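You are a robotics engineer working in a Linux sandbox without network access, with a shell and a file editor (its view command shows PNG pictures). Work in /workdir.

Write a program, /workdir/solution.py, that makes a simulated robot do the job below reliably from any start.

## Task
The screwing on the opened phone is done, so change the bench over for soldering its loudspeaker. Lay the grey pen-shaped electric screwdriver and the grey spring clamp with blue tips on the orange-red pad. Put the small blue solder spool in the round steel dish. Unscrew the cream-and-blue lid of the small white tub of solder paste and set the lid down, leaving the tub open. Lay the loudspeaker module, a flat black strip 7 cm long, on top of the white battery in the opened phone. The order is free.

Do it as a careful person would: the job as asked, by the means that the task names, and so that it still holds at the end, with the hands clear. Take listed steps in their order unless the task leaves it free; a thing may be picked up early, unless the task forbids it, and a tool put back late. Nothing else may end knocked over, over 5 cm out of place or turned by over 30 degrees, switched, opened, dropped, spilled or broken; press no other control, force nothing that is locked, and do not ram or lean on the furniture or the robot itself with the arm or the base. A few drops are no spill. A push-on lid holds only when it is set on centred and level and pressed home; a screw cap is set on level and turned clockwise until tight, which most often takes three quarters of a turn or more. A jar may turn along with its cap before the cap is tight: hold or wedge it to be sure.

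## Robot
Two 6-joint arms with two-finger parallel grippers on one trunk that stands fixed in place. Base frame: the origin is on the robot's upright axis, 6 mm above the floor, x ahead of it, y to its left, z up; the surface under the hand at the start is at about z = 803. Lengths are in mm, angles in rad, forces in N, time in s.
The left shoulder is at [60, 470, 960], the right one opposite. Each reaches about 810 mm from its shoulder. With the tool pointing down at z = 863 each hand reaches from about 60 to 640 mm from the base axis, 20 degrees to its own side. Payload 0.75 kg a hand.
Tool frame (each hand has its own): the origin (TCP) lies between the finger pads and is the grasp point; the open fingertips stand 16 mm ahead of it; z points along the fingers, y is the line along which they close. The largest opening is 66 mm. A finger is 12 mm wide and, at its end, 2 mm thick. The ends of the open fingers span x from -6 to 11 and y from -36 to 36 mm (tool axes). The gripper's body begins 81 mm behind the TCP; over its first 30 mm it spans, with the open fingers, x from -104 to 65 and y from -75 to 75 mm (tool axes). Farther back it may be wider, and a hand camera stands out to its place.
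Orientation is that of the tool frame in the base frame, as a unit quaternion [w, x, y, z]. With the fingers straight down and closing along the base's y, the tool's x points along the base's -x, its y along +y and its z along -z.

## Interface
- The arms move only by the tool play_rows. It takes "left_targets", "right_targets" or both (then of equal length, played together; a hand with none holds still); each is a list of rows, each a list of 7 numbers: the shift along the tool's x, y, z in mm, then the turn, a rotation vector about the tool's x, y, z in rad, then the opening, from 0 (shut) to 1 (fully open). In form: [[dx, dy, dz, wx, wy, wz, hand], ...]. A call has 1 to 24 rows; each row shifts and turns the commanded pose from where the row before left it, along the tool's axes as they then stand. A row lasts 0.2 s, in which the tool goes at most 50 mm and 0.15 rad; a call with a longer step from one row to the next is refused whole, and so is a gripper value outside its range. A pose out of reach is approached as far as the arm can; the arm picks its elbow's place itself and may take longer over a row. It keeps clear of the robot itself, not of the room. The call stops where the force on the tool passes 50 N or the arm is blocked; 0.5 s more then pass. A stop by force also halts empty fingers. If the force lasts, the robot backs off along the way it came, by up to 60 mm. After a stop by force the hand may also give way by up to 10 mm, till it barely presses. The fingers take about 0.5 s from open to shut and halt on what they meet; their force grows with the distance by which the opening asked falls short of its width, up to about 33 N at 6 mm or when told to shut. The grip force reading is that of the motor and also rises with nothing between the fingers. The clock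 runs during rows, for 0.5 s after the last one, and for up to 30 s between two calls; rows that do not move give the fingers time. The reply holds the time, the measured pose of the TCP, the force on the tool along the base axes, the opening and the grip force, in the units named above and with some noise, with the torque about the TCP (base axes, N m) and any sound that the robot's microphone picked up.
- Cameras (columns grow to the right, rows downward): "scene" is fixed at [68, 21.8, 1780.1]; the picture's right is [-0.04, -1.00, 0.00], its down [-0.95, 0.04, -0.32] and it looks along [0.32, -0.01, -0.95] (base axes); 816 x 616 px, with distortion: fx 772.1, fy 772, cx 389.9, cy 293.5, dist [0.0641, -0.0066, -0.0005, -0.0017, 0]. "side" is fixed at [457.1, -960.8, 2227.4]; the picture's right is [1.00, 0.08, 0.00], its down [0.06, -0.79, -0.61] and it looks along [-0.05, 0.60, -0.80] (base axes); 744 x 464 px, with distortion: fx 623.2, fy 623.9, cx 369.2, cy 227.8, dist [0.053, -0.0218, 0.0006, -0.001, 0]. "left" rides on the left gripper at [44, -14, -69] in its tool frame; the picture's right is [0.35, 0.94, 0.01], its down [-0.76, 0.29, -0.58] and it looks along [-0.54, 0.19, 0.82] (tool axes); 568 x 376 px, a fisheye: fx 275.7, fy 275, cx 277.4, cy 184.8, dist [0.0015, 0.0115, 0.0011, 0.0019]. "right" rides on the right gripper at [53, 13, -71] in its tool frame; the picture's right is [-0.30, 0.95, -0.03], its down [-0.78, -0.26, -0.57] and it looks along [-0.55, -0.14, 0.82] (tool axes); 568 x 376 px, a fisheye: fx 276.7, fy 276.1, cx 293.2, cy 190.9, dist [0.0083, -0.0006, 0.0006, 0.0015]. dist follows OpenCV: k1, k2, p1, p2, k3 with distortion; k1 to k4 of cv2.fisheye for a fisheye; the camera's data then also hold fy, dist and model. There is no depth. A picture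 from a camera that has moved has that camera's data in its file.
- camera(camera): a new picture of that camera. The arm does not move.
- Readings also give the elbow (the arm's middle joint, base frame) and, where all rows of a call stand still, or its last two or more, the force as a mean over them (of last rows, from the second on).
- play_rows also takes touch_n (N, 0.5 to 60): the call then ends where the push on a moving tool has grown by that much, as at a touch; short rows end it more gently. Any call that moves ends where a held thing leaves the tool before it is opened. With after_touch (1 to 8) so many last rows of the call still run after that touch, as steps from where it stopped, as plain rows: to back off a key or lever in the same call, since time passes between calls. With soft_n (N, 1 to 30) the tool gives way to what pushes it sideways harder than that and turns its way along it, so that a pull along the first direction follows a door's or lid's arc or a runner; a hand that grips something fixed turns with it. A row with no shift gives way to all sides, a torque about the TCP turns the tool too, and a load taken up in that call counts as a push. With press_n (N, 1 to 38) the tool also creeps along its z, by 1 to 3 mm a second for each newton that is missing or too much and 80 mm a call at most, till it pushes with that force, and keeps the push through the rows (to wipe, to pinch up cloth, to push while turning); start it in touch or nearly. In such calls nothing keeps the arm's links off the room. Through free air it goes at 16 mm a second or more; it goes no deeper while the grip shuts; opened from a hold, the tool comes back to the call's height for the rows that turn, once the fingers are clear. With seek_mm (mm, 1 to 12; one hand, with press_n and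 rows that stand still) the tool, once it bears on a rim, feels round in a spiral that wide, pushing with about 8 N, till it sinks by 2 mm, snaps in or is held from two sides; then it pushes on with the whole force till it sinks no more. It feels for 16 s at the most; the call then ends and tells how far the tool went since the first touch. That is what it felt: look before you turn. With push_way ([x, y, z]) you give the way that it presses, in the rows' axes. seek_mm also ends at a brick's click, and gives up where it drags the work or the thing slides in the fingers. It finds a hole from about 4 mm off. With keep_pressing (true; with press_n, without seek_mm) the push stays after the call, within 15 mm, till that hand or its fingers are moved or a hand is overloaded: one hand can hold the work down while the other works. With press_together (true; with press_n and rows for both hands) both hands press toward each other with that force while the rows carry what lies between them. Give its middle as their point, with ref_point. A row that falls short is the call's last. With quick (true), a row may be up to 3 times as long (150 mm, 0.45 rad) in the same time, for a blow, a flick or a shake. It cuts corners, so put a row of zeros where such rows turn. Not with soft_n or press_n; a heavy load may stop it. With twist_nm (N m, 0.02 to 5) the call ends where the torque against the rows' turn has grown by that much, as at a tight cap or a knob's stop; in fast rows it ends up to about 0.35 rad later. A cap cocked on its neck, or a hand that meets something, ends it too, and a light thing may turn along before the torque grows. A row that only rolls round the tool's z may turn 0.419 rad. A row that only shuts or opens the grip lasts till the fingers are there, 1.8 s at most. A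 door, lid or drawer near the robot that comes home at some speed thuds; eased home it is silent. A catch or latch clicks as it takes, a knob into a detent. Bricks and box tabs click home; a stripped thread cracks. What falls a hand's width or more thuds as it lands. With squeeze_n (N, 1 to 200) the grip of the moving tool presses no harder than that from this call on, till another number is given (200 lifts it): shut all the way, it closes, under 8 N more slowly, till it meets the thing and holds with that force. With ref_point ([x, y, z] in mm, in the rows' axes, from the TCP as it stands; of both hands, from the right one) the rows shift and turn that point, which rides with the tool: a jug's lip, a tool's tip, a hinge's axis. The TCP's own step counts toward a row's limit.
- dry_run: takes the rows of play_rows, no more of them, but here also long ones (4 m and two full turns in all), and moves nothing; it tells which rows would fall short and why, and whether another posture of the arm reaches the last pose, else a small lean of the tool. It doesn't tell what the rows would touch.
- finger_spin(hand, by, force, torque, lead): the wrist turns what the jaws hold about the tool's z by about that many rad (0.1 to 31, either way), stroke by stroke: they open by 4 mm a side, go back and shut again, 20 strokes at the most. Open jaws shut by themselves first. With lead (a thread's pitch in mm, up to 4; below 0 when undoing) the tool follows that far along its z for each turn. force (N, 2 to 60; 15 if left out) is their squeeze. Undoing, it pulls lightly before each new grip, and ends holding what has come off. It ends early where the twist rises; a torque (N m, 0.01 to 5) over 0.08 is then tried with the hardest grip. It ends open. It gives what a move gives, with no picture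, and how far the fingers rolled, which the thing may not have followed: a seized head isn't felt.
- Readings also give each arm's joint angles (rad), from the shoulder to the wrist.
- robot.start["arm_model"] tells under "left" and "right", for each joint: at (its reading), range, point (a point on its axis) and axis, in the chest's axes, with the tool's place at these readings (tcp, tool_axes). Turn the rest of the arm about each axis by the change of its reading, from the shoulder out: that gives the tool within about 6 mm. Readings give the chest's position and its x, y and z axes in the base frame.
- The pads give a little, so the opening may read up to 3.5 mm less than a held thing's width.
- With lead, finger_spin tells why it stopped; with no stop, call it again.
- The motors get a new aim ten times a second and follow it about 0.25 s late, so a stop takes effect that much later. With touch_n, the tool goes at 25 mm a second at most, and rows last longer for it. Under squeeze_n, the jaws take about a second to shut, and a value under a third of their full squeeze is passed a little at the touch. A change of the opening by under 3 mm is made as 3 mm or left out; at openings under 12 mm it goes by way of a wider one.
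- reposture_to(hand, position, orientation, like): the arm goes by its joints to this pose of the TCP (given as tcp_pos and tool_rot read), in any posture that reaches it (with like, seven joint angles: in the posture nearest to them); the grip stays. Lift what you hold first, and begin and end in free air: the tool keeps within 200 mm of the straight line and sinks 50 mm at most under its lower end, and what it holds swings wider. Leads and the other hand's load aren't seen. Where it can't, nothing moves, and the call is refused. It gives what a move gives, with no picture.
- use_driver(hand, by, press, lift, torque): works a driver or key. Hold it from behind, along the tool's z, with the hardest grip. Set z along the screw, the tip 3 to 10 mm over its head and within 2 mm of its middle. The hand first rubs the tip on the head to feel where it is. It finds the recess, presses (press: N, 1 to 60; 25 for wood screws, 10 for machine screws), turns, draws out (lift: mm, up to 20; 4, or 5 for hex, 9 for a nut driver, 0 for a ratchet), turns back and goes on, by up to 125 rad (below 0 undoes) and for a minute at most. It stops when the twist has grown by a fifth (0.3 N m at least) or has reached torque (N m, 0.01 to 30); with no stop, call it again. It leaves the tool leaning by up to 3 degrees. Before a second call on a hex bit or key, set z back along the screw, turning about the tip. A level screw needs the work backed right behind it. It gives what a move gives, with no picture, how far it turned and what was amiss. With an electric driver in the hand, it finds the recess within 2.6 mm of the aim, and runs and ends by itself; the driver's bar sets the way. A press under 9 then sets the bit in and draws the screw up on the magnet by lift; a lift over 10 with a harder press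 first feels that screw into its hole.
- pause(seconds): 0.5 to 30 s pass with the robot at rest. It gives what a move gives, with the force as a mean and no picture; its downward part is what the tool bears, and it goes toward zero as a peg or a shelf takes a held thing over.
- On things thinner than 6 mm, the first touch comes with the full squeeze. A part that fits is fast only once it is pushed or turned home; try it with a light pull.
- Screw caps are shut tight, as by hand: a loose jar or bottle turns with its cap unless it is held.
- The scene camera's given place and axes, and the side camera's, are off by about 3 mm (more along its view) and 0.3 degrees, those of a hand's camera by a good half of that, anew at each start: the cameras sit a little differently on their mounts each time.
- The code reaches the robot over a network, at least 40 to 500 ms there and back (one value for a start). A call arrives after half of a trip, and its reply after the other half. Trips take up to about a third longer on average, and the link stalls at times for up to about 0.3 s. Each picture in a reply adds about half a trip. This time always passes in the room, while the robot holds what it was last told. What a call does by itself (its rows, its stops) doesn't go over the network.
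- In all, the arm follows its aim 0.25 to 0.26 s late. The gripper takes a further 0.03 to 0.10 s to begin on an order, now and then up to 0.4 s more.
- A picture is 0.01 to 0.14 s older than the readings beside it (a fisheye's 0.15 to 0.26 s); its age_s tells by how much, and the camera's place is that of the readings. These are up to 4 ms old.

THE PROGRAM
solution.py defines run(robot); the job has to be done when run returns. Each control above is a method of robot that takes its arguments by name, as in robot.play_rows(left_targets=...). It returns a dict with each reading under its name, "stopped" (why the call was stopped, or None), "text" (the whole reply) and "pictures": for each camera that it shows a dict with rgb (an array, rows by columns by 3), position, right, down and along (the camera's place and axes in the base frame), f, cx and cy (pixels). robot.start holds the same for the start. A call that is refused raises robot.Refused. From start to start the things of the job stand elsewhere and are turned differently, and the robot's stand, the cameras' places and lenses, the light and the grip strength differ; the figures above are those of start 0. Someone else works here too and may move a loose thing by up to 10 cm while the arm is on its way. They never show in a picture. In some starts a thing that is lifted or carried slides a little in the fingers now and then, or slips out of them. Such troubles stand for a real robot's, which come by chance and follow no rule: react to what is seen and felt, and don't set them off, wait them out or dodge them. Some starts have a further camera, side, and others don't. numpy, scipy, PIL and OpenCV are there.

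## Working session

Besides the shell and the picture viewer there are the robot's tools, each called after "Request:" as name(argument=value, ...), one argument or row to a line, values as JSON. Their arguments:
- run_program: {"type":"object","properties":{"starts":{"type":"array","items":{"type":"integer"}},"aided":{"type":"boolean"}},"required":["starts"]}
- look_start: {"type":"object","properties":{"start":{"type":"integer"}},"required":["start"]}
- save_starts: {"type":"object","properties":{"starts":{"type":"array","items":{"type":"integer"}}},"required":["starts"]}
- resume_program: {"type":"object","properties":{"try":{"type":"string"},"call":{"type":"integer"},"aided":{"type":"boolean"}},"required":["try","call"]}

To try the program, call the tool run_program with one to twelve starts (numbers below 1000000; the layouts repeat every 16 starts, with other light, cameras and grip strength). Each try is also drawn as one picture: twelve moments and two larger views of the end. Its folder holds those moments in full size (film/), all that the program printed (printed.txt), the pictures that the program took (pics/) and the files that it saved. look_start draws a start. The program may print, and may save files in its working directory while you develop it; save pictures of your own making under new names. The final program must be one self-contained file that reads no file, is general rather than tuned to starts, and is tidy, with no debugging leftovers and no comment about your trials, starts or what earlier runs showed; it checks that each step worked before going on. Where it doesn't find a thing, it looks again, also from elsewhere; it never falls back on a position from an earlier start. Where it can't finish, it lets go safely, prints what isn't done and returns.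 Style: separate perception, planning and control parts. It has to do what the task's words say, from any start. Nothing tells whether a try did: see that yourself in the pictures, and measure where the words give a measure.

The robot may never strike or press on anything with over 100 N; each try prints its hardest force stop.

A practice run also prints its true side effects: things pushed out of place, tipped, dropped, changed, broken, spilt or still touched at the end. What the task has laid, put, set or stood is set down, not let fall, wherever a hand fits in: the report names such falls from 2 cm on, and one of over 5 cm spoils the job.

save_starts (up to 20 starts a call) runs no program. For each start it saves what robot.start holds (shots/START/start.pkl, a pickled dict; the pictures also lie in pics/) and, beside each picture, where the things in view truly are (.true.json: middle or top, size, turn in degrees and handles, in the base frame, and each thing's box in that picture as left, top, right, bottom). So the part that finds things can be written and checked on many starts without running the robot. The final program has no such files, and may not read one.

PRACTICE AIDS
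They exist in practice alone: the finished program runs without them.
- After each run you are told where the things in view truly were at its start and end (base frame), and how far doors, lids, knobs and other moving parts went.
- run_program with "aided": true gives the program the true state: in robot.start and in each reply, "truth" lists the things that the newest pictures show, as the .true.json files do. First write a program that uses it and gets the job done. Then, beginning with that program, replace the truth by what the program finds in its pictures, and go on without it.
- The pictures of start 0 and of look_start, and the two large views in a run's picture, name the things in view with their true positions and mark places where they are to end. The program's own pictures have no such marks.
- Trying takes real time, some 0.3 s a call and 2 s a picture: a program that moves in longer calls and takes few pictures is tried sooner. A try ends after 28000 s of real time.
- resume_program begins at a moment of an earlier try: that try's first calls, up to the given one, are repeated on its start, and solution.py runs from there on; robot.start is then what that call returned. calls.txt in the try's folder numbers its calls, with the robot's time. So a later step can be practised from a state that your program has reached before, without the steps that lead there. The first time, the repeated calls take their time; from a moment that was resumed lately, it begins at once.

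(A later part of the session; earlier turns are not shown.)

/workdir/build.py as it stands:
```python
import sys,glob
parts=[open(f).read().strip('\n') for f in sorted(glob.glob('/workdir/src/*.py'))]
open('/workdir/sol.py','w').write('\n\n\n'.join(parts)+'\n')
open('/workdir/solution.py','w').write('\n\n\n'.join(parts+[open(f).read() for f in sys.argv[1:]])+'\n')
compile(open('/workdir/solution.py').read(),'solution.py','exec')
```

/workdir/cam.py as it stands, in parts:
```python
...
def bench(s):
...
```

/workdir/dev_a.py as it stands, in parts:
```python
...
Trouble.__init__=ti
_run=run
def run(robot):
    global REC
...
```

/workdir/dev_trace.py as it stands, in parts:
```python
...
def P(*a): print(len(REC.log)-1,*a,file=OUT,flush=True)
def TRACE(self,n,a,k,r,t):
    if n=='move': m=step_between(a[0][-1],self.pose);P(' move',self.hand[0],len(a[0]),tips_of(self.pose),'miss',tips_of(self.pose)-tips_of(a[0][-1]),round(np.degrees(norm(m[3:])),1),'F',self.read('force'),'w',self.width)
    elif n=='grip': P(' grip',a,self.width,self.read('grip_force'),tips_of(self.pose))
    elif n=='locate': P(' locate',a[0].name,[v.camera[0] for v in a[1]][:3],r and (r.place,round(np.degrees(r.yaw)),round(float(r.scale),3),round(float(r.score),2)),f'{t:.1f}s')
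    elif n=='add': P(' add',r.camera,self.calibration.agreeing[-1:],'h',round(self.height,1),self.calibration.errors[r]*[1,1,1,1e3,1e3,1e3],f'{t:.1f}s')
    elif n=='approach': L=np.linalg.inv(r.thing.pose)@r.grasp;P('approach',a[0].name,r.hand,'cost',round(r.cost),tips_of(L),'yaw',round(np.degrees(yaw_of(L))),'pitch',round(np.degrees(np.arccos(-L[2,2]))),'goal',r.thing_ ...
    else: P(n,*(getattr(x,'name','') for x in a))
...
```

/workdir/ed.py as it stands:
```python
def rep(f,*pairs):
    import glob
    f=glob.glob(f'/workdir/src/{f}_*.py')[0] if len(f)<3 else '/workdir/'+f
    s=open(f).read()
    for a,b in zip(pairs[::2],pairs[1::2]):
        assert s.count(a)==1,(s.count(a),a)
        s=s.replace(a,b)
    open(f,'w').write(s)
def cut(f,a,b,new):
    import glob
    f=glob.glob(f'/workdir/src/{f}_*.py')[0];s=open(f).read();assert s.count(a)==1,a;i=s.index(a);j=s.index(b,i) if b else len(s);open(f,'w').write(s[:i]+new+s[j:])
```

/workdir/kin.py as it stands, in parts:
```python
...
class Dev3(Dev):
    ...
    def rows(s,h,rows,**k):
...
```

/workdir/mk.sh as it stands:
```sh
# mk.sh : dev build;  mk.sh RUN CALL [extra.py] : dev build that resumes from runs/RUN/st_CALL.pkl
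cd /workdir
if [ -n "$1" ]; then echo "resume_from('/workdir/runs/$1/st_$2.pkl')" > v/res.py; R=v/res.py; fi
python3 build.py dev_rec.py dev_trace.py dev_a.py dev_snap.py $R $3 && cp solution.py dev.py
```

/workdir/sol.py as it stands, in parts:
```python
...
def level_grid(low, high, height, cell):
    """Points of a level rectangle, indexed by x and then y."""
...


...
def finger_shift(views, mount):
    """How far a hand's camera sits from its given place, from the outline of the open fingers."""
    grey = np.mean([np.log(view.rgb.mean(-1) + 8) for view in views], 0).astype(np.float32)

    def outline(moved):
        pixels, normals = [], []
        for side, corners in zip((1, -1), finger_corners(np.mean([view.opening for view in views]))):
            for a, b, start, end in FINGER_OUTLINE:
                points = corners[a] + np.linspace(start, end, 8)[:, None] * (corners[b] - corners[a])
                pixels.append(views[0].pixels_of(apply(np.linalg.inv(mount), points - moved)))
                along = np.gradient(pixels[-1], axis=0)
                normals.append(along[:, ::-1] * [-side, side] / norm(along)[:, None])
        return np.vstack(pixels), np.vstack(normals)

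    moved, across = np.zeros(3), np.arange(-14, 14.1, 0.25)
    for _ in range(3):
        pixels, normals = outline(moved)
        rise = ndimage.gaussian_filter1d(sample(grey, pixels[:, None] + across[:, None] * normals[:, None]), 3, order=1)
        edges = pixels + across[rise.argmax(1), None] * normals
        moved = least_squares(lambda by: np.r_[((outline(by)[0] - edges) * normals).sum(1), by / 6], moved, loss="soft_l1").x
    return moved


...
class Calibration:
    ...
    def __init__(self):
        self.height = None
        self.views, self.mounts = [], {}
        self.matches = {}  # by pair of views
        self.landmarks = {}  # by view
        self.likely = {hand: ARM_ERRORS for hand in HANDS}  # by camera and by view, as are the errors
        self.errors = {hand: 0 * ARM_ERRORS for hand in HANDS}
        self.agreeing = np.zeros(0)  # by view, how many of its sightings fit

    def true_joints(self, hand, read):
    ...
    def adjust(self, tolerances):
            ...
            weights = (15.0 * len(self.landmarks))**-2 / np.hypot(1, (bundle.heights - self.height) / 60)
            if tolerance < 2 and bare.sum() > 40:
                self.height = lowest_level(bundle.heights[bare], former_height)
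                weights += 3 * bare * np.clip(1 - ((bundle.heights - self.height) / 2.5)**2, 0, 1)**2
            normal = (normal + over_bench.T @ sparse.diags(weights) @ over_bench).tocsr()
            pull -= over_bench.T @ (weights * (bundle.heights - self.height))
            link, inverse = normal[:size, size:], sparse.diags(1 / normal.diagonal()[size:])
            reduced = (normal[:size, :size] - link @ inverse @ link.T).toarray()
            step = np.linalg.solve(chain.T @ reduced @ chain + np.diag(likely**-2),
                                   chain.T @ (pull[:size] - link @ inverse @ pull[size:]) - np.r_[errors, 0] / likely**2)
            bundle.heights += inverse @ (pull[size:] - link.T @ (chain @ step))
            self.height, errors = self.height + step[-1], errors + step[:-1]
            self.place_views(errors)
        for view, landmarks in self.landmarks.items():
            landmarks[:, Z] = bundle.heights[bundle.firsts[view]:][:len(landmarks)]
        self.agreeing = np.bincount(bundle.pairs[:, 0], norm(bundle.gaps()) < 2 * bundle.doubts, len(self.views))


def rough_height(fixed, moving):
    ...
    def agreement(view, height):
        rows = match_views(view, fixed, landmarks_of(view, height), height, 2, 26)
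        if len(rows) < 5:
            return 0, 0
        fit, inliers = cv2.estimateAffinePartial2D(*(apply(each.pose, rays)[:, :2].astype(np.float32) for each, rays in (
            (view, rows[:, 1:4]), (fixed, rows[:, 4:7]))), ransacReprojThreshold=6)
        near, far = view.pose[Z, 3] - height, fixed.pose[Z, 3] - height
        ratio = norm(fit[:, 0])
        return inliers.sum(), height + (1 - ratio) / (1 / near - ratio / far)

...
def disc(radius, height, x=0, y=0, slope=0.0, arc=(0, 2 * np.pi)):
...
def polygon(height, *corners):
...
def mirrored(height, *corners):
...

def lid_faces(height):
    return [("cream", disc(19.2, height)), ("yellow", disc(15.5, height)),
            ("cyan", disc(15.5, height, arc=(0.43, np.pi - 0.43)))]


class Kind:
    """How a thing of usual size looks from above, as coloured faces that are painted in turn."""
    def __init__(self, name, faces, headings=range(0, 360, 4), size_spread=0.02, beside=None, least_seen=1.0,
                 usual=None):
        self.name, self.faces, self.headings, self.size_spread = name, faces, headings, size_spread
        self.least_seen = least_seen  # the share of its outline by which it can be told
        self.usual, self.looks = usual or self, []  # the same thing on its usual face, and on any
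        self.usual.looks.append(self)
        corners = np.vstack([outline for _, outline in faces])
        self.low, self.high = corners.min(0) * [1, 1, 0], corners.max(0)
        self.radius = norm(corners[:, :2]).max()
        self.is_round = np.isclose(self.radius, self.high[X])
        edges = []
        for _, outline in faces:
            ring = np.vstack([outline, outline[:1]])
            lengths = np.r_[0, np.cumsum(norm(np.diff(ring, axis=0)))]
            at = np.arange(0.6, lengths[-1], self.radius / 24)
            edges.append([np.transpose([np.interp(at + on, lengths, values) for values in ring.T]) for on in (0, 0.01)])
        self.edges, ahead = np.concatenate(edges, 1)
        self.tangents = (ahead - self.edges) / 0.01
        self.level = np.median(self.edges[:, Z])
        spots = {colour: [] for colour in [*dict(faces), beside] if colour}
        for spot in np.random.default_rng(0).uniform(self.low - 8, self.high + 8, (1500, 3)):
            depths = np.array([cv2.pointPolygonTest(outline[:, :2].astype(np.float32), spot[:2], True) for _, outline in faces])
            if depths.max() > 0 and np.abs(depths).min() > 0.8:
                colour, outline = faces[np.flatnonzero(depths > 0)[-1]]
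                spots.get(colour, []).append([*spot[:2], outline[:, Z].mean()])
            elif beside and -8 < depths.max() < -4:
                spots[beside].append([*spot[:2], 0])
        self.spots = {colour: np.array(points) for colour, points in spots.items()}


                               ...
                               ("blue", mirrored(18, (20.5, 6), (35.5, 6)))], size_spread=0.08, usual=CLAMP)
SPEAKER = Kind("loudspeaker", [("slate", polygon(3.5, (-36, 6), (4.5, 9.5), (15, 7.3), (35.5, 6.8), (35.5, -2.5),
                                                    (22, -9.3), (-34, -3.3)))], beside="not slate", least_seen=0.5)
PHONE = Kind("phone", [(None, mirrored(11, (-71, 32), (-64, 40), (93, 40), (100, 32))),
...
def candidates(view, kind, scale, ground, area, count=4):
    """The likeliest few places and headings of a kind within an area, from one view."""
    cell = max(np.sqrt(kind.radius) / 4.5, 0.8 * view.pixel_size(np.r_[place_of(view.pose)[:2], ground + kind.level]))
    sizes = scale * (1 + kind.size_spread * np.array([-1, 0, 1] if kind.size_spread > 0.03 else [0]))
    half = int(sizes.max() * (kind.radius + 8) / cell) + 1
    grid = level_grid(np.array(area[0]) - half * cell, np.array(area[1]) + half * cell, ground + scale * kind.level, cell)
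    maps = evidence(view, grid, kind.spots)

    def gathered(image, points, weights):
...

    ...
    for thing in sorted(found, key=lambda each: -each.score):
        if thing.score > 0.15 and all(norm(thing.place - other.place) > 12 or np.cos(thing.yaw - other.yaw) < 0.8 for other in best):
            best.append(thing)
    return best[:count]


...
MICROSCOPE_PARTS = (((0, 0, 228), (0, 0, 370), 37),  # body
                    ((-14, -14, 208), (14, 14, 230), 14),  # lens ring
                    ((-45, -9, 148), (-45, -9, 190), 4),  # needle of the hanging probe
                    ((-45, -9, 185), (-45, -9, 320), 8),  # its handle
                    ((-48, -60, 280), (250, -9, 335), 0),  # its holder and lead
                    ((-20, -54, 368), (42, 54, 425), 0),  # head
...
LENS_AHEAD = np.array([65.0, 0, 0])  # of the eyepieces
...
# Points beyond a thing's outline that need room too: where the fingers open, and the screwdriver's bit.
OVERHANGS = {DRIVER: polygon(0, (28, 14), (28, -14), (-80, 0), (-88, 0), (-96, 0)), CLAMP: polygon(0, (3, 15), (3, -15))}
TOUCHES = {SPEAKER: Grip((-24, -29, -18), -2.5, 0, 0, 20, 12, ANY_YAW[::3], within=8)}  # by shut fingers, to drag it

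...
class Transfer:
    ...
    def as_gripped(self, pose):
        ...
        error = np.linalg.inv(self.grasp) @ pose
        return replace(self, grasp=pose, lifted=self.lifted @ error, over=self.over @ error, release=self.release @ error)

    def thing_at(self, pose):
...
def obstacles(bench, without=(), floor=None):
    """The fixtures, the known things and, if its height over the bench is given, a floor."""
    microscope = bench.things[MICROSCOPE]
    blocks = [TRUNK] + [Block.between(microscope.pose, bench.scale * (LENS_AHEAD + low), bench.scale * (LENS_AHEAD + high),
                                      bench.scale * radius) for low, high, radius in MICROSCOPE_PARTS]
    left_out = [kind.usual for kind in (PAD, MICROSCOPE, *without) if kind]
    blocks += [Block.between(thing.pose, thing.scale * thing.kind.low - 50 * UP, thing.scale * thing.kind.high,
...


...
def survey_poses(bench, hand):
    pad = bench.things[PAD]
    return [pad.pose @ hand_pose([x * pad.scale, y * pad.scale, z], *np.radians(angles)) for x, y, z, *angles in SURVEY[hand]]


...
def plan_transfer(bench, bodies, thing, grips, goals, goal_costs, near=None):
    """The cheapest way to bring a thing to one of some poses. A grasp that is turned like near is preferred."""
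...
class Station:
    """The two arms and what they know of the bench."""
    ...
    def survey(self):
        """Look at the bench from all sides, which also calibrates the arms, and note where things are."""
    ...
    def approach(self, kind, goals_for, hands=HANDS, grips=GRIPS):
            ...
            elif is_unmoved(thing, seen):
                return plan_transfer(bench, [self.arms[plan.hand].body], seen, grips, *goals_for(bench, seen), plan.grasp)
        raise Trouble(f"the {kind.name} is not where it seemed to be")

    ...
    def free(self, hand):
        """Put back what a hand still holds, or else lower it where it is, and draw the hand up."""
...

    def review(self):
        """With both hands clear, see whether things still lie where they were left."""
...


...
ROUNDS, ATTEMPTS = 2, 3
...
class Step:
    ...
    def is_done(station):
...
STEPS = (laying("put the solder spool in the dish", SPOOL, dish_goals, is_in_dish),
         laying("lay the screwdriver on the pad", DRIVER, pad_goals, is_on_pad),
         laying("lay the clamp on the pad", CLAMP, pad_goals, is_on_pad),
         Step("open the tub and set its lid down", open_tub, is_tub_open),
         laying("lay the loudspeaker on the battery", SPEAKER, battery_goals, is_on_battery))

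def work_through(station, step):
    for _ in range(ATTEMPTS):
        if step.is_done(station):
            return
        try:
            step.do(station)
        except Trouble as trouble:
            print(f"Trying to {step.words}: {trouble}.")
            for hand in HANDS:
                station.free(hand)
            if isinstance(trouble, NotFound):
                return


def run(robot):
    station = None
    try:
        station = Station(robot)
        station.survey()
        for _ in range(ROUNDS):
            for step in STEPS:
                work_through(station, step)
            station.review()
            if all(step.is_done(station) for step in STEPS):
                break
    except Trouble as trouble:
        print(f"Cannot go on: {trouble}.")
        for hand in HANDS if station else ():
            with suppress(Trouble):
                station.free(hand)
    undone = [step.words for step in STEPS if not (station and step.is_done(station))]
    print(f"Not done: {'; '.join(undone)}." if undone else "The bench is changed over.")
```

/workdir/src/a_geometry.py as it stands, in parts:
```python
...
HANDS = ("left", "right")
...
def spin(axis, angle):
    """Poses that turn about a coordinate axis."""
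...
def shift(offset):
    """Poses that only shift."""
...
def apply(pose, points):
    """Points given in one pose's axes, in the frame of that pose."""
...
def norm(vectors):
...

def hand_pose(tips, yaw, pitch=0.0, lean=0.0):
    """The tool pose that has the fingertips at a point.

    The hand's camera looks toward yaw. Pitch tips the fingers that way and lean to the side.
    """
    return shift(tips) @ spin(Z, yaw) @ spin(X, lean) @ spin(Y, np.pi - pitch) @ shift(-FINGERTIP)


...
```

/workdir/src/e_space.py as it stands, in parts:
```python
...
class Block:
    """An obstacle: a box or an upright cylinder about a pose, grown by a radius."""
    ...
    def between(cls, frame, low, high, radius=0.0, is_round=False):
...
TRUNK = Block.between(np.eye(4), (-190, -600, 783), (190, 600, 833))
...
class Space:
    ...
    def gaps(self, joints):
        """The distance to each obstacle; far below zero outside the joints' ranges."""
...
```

```bash
cd /workdir && export OMP_NUM_THREADS=1 OPENBLAS_NUM_THREADS=1 && grep -n "lean\|agreeing" src/*.py | cut -c1-120; python3 - <<'E'
from ed import *
rep('a','''def hand_pose(tips, yaw, pitch=0.0, lean=0.0):
    """The tool pose that has the fingertips at a point.

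    The hand's camera looks toward yaw. Pitch tips the fingers that way and lean to the side.
    """
    return shift(tips) @ spin(Z, yaw) @ spin(X, lean) @''','''def hand_pose(tips, yaw, pitch=0.0):
    """The tool pose with the fingertips at a point. The camera looks toward yaw; pitch tips the fingers that way."""
    return shift(tips) @ spin(Z, yaw) @''')
rep('c','''by / 6], moved, loss="soft_l1").x''','''by / 6],
                              moved, loss="soft_l1").x''',
'''            step = np.linalg.solve(chain.T @ reduced @ chain + np.diag(likely**-2),
                                   chain.T @ (pull[:size] - link @ inverse @ pull[size:]) - np.r_[errors, 0] / likely**2)
''','''            reduced_pull = pull[:size] - link @ inverse @ pull[size:]
            step = np.linalg.solve(chain.T @ reduced @ chain + np.diag(likely**-2),
                                   chain.T @ reduced_pull - np.r_[errors, 0] / likely**2)
''','''        fit, inliers = cv2.estimateAffinePartial2D(*(apply(each.pose, rays)[:, :2].astype(np.float32) for each, rays in (
            (view, rows[:, 1:4]), (fixed, rows[:, 4:7]))), ransacReprojThreshold=6)
''','''        points = np.float32([apply(view.pose, rows[:, 1:4])[:, :2], apply(fixed.pose, rows[:, 4:7])[:, :2]])
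        fit, inliers = cv2.estimateAffinePartial2D(*points, ransacReprojThreshold=6)
''','''        self.agreeing = np.zeros(0)  # by view, how many of its sightings fit
''','','''        self.agreeing = np.bincount(bundle.pairs[:, 0], norm(bundle.gaps()) < 2 * bundle.doubts, len(self.views))
''','')
rep('dev_trace.py','self.calibration.agreeing[-1:],','')
cut('d','''        edges = []
        for _, outline in faces:''','SPEAKER = Kind','''        self.edges, ahead = (np.vstack([points_round(outline, start, self.radius / 24) for _, outline in faces])
                             for start in (0, 0.01))
        self.tangents = (ahead - self.edges) / 0.01
        self.level = np.median(self.edges[:, Z])
        self.spots = self.scatter_spots(beside)

    def scatter_spots(self, beside):
        """Points at which each colour should show, on the thing and, if that colour is given, beside it."""
        spots = {colour: [] for colour in [*dict(self.faces), beside] if colour}
        outlines = [outline[:, :2].astype(np.float32) for _, outline in self.faces]
        for spot in np.random.default_rng(0).uniform(self.low - 8, self.high + 8, (1500, 3)):
            depths = np.array([cv2.pointPolygonTest(outline, spot[:2], True) for outline in outlines])
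            if depths.max() > 0 and np.abs(depths).min() > 0.8:
                colour, outline = self.faces[np.flatnonzero(depths > 0)[-1]]
                spots.get(colour, []).append([*spot[:2], outline[:, Z].mean()])
            elif beside and -8 < depths.max() < -4:
                spots[beside].append([*spot[:2], 0])
        return {colour: np.array(points) for colour, points in spots.items()}


PAD = Kind("pad", [("cyan", polygon(10, (-142, 208), (95, 235), (100, 150), (-96, 152), (-88, -152), (-109, -153))),
                   ("orange", polygon(16, (-91, 146), (94, 143), (93, -140), (-81, -152)))], range(-40, 41, 2))
MICROSCOPE = Kind("microscope", [(colour, disc(radius, 478, 0, y, 0.55))
                                 for colour, radius in (("charcoal", 17.5), (None, 11.7)) for y in (-33.3, 33.3)],
                  range(-40, 41, 4))
DRIVER = Kind("screwdriver", [("grey", mirrored(9.5, (-72, 5), (-68, 7.5), (-58, 9.3), (58.5, 9.3))),
                              ("charcoal", mirrored(9.5, (58.5, 8.7), (75.5, 8.7))),
                              ("charcoal", mirrored(18, (-11.5, 1.5), (-8.5, 4), (18, 4), (21, 1.5)))],
              range(0, 360, 3))
CLAMP_ARM = polygon(11, (-45.5, 14.3), (20, 6.7), (20, 4), (-45.5, 11.6))
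CLAMP = Kind("clamp", [("grey", CLAMP_ARM), ("grey", CLAMP_ARM * [1, -1, 1]), ("grey", disc(6.3, 12)),
                       ("blue", mirrored(11, (20.5, 9.2), (35.5, 7.8)))], size_spread=0.08)
CLAMP_ON_EDGE = Kind("clamp", [("grey", np.array([(-45.5, 5.5, 27), (20, 5.5, 17), (20, -5.5, 17), (-45.5, -5.5, 27)])),
                               ("blue", mirrored(18, (20.5, 6), (35.5, 6)))], size_spread=0.08, usual=CLAMP)
''')
rep('d','''def lid_faces(''','''def points_round(outline, start, spacing):
    """Evenly spaced points on a closed outline."""
    ring = np.vstack([outline, outline[:1]])
    lengths = np.r_[0, np.cumsum(norm(np.diff(ring, axis=0)))]
    at = start + np.arange(0.6, lengths[-1], spacing)
    return np.transpose([np.interp(at, lengths, values) for values in ring.T])


def lid_faces(''','''                                                    (22, -9.3)''','''                                                 (22, -9.3)''',
'''    grid = level_grid(np.array(area[0]) - half * cell, np.array(area[1]) + half * cell, ground + scale * kind.level, cell)
''','''    low, high = np.array(area)
    grid = level_grid(low - half * cell, high + half * cell, ground + scale * kind.level, cell)
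''','''        if thing.score > 0.15 and all(norm(thing.place - other.place) > 12 or np.cos(thing.yaw - other.yaw) < 0.8 for other in best):
''','''        is_new = all(norm(thing.place - other.place) > 12 or np.cos(thing.yaw - other.yaw) < 0.8 for other in best)
        if is_new and thing.score > 0.15:
''')
rep('f','''(-96, 0)), CLAMP: polygon''','''(-96, 0)),
             CLAMP: polygon''','''over=self.over @ error, release''','''over=self.over @ error,
                       release''','''    microscope = bench.things[MICROSCOPE]
    blocks = [TRUNK] + [Block.between(microscope.pose, bench.scale * (LENS_AHEAD + low), bench.scale * (LENS_AHEAD + high),
                                      bench.scale * radius) for low, high, radius in MICROSCOPE_PARTS]
''','''    lens = bench.things[MICROSCOPE].pose @ shift(bench.scale * LENS_AHEAD)
    blocks = [TRUNK] + [Block.between(lens, *(bench.scale * np.array(measure) for measure in part))
                        for part in MICROSCOPE_PARTS]
''','''*np.radians(angles)) for x, y, z''','''*np.radians(angles))
            for x, y, z''')
rep('h','''                return plan_transfer(bench, [self.arms[plan.hand].body], seen, grips, *goals_for(bench, seen), plan.grasp)
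''','''                body = self.arms[plan.hand].body
                return plan_transfer(bench, [body], seen, grips, *goals_for(bench, seen), plan.grasp)
''','''    def review(self):''','''    def free_both(self):
        for hand in HANDS:
            for _ in range(2):
                with suppress(Trouble):
                    self.free(hand)
                    break

    def review(self):''')
cut('i','def work_through',None,'''def work_through(station, step):
    for _ in range(ATTEMPTS):
        if step.is_done(station):
            return
        try:
            step.do(station)
        except Trouble as trouble:
            print(f"Trying to {step.words}: {trouble}.")
            station.free_both()
            if isinstance(trouble, NotFound):
                return


def run(robot):
    station = None
    try:
        station = Station(robot)
        station.survey()
        for _ in range(ROUNDS):
            for step in STEPS:
                work_through(station, step)
            station.review()
            if all(step.is_done(station) for step in STEPS):
                break
    except Exception as error:  # whatever it is, the hands have to let go
        print(f"Cannot go on: {error!r}.")
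        if station:
            station.free_both()
    undone = [step.words for step in STEPS if not (station and step.is_done(station))]
    print(f"Not done: {'; '.join(undone)}." if undone else "The bench is changed over.")
''')
rep('dev_a.py','''_run=run
''','''_fb=Station.free_both
def fb(s):
    import traceback;P(traceback.format_exc()[-900:]) if not isinstance(__import__('sys').exc_info()[1],Trouble) else 0;_fb(s)
Station.free_both=fb
_run=run
''')
E
awk 'length>120 {print FILENAME":"FNR}' src/*.py; python3 build.py && python3 mock.py 1 2 && sh mk.sh; cat t42.py
```

```text
src/a_geometry.py:110:def hand_pose(tips, yaw, pitch=0.0, lean=0.0):
src/a_geometry.py:113:    The hand's camera looks toward yaw. Pitch tips the fingers that way and lean to the side.
src/a_geometry.py:115:    return shift(tips) @ spin(Z, yaw) @ spin(X, lean) @ spin(Y, np.pi - pitch) @ shift(-FINGERTIP)
src/c_calibration.py:182:        self.agreeing = np.zeros(0)  # by view, how many of its sightings fit
src/c_calibration.py:282:        self.agreeing = np.bincount(bundle.pairs[:, 0], norm(bundle.gaps()) < 2 * bundle.doubts
1: 0s 2s 2s 1s 3s 56 655 19 12 ('left', -18, -1, 4, 76) spoo(79,31,28) scre(121,36,28) clam(50,33,47) tub(51,41,65) lid(43,56,50) open(54,32,16) loud(62,27,29)
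2: 0s 3s 2s 2s 3s 56 667 16 8 ('left', -13, 9, 4, 121) spoo(62,30,34) scre(113,34,25) clam(53,38,42) tub(41,41,75) lid(45,57,42) open(44,32,26) loud(47,26,28)
from t34 import *
import sys
b,V=bench_of(sys.argv[1]);S=[v for v in V if v.camera=='scene'];p=b.things[PAD]
g=p.at(level_grid((-270,-380),(140,420),0,.65)[::-1,::-1]);g[...,2]=b.height+4
ims=[cv2.remap(v.rgb,v.project(g).astype(np.float32),None,cv2.INTER_CUBIC) for v in (S[0],S[-1])]
cam.save('p.jpg',np.vstack(ims))
```

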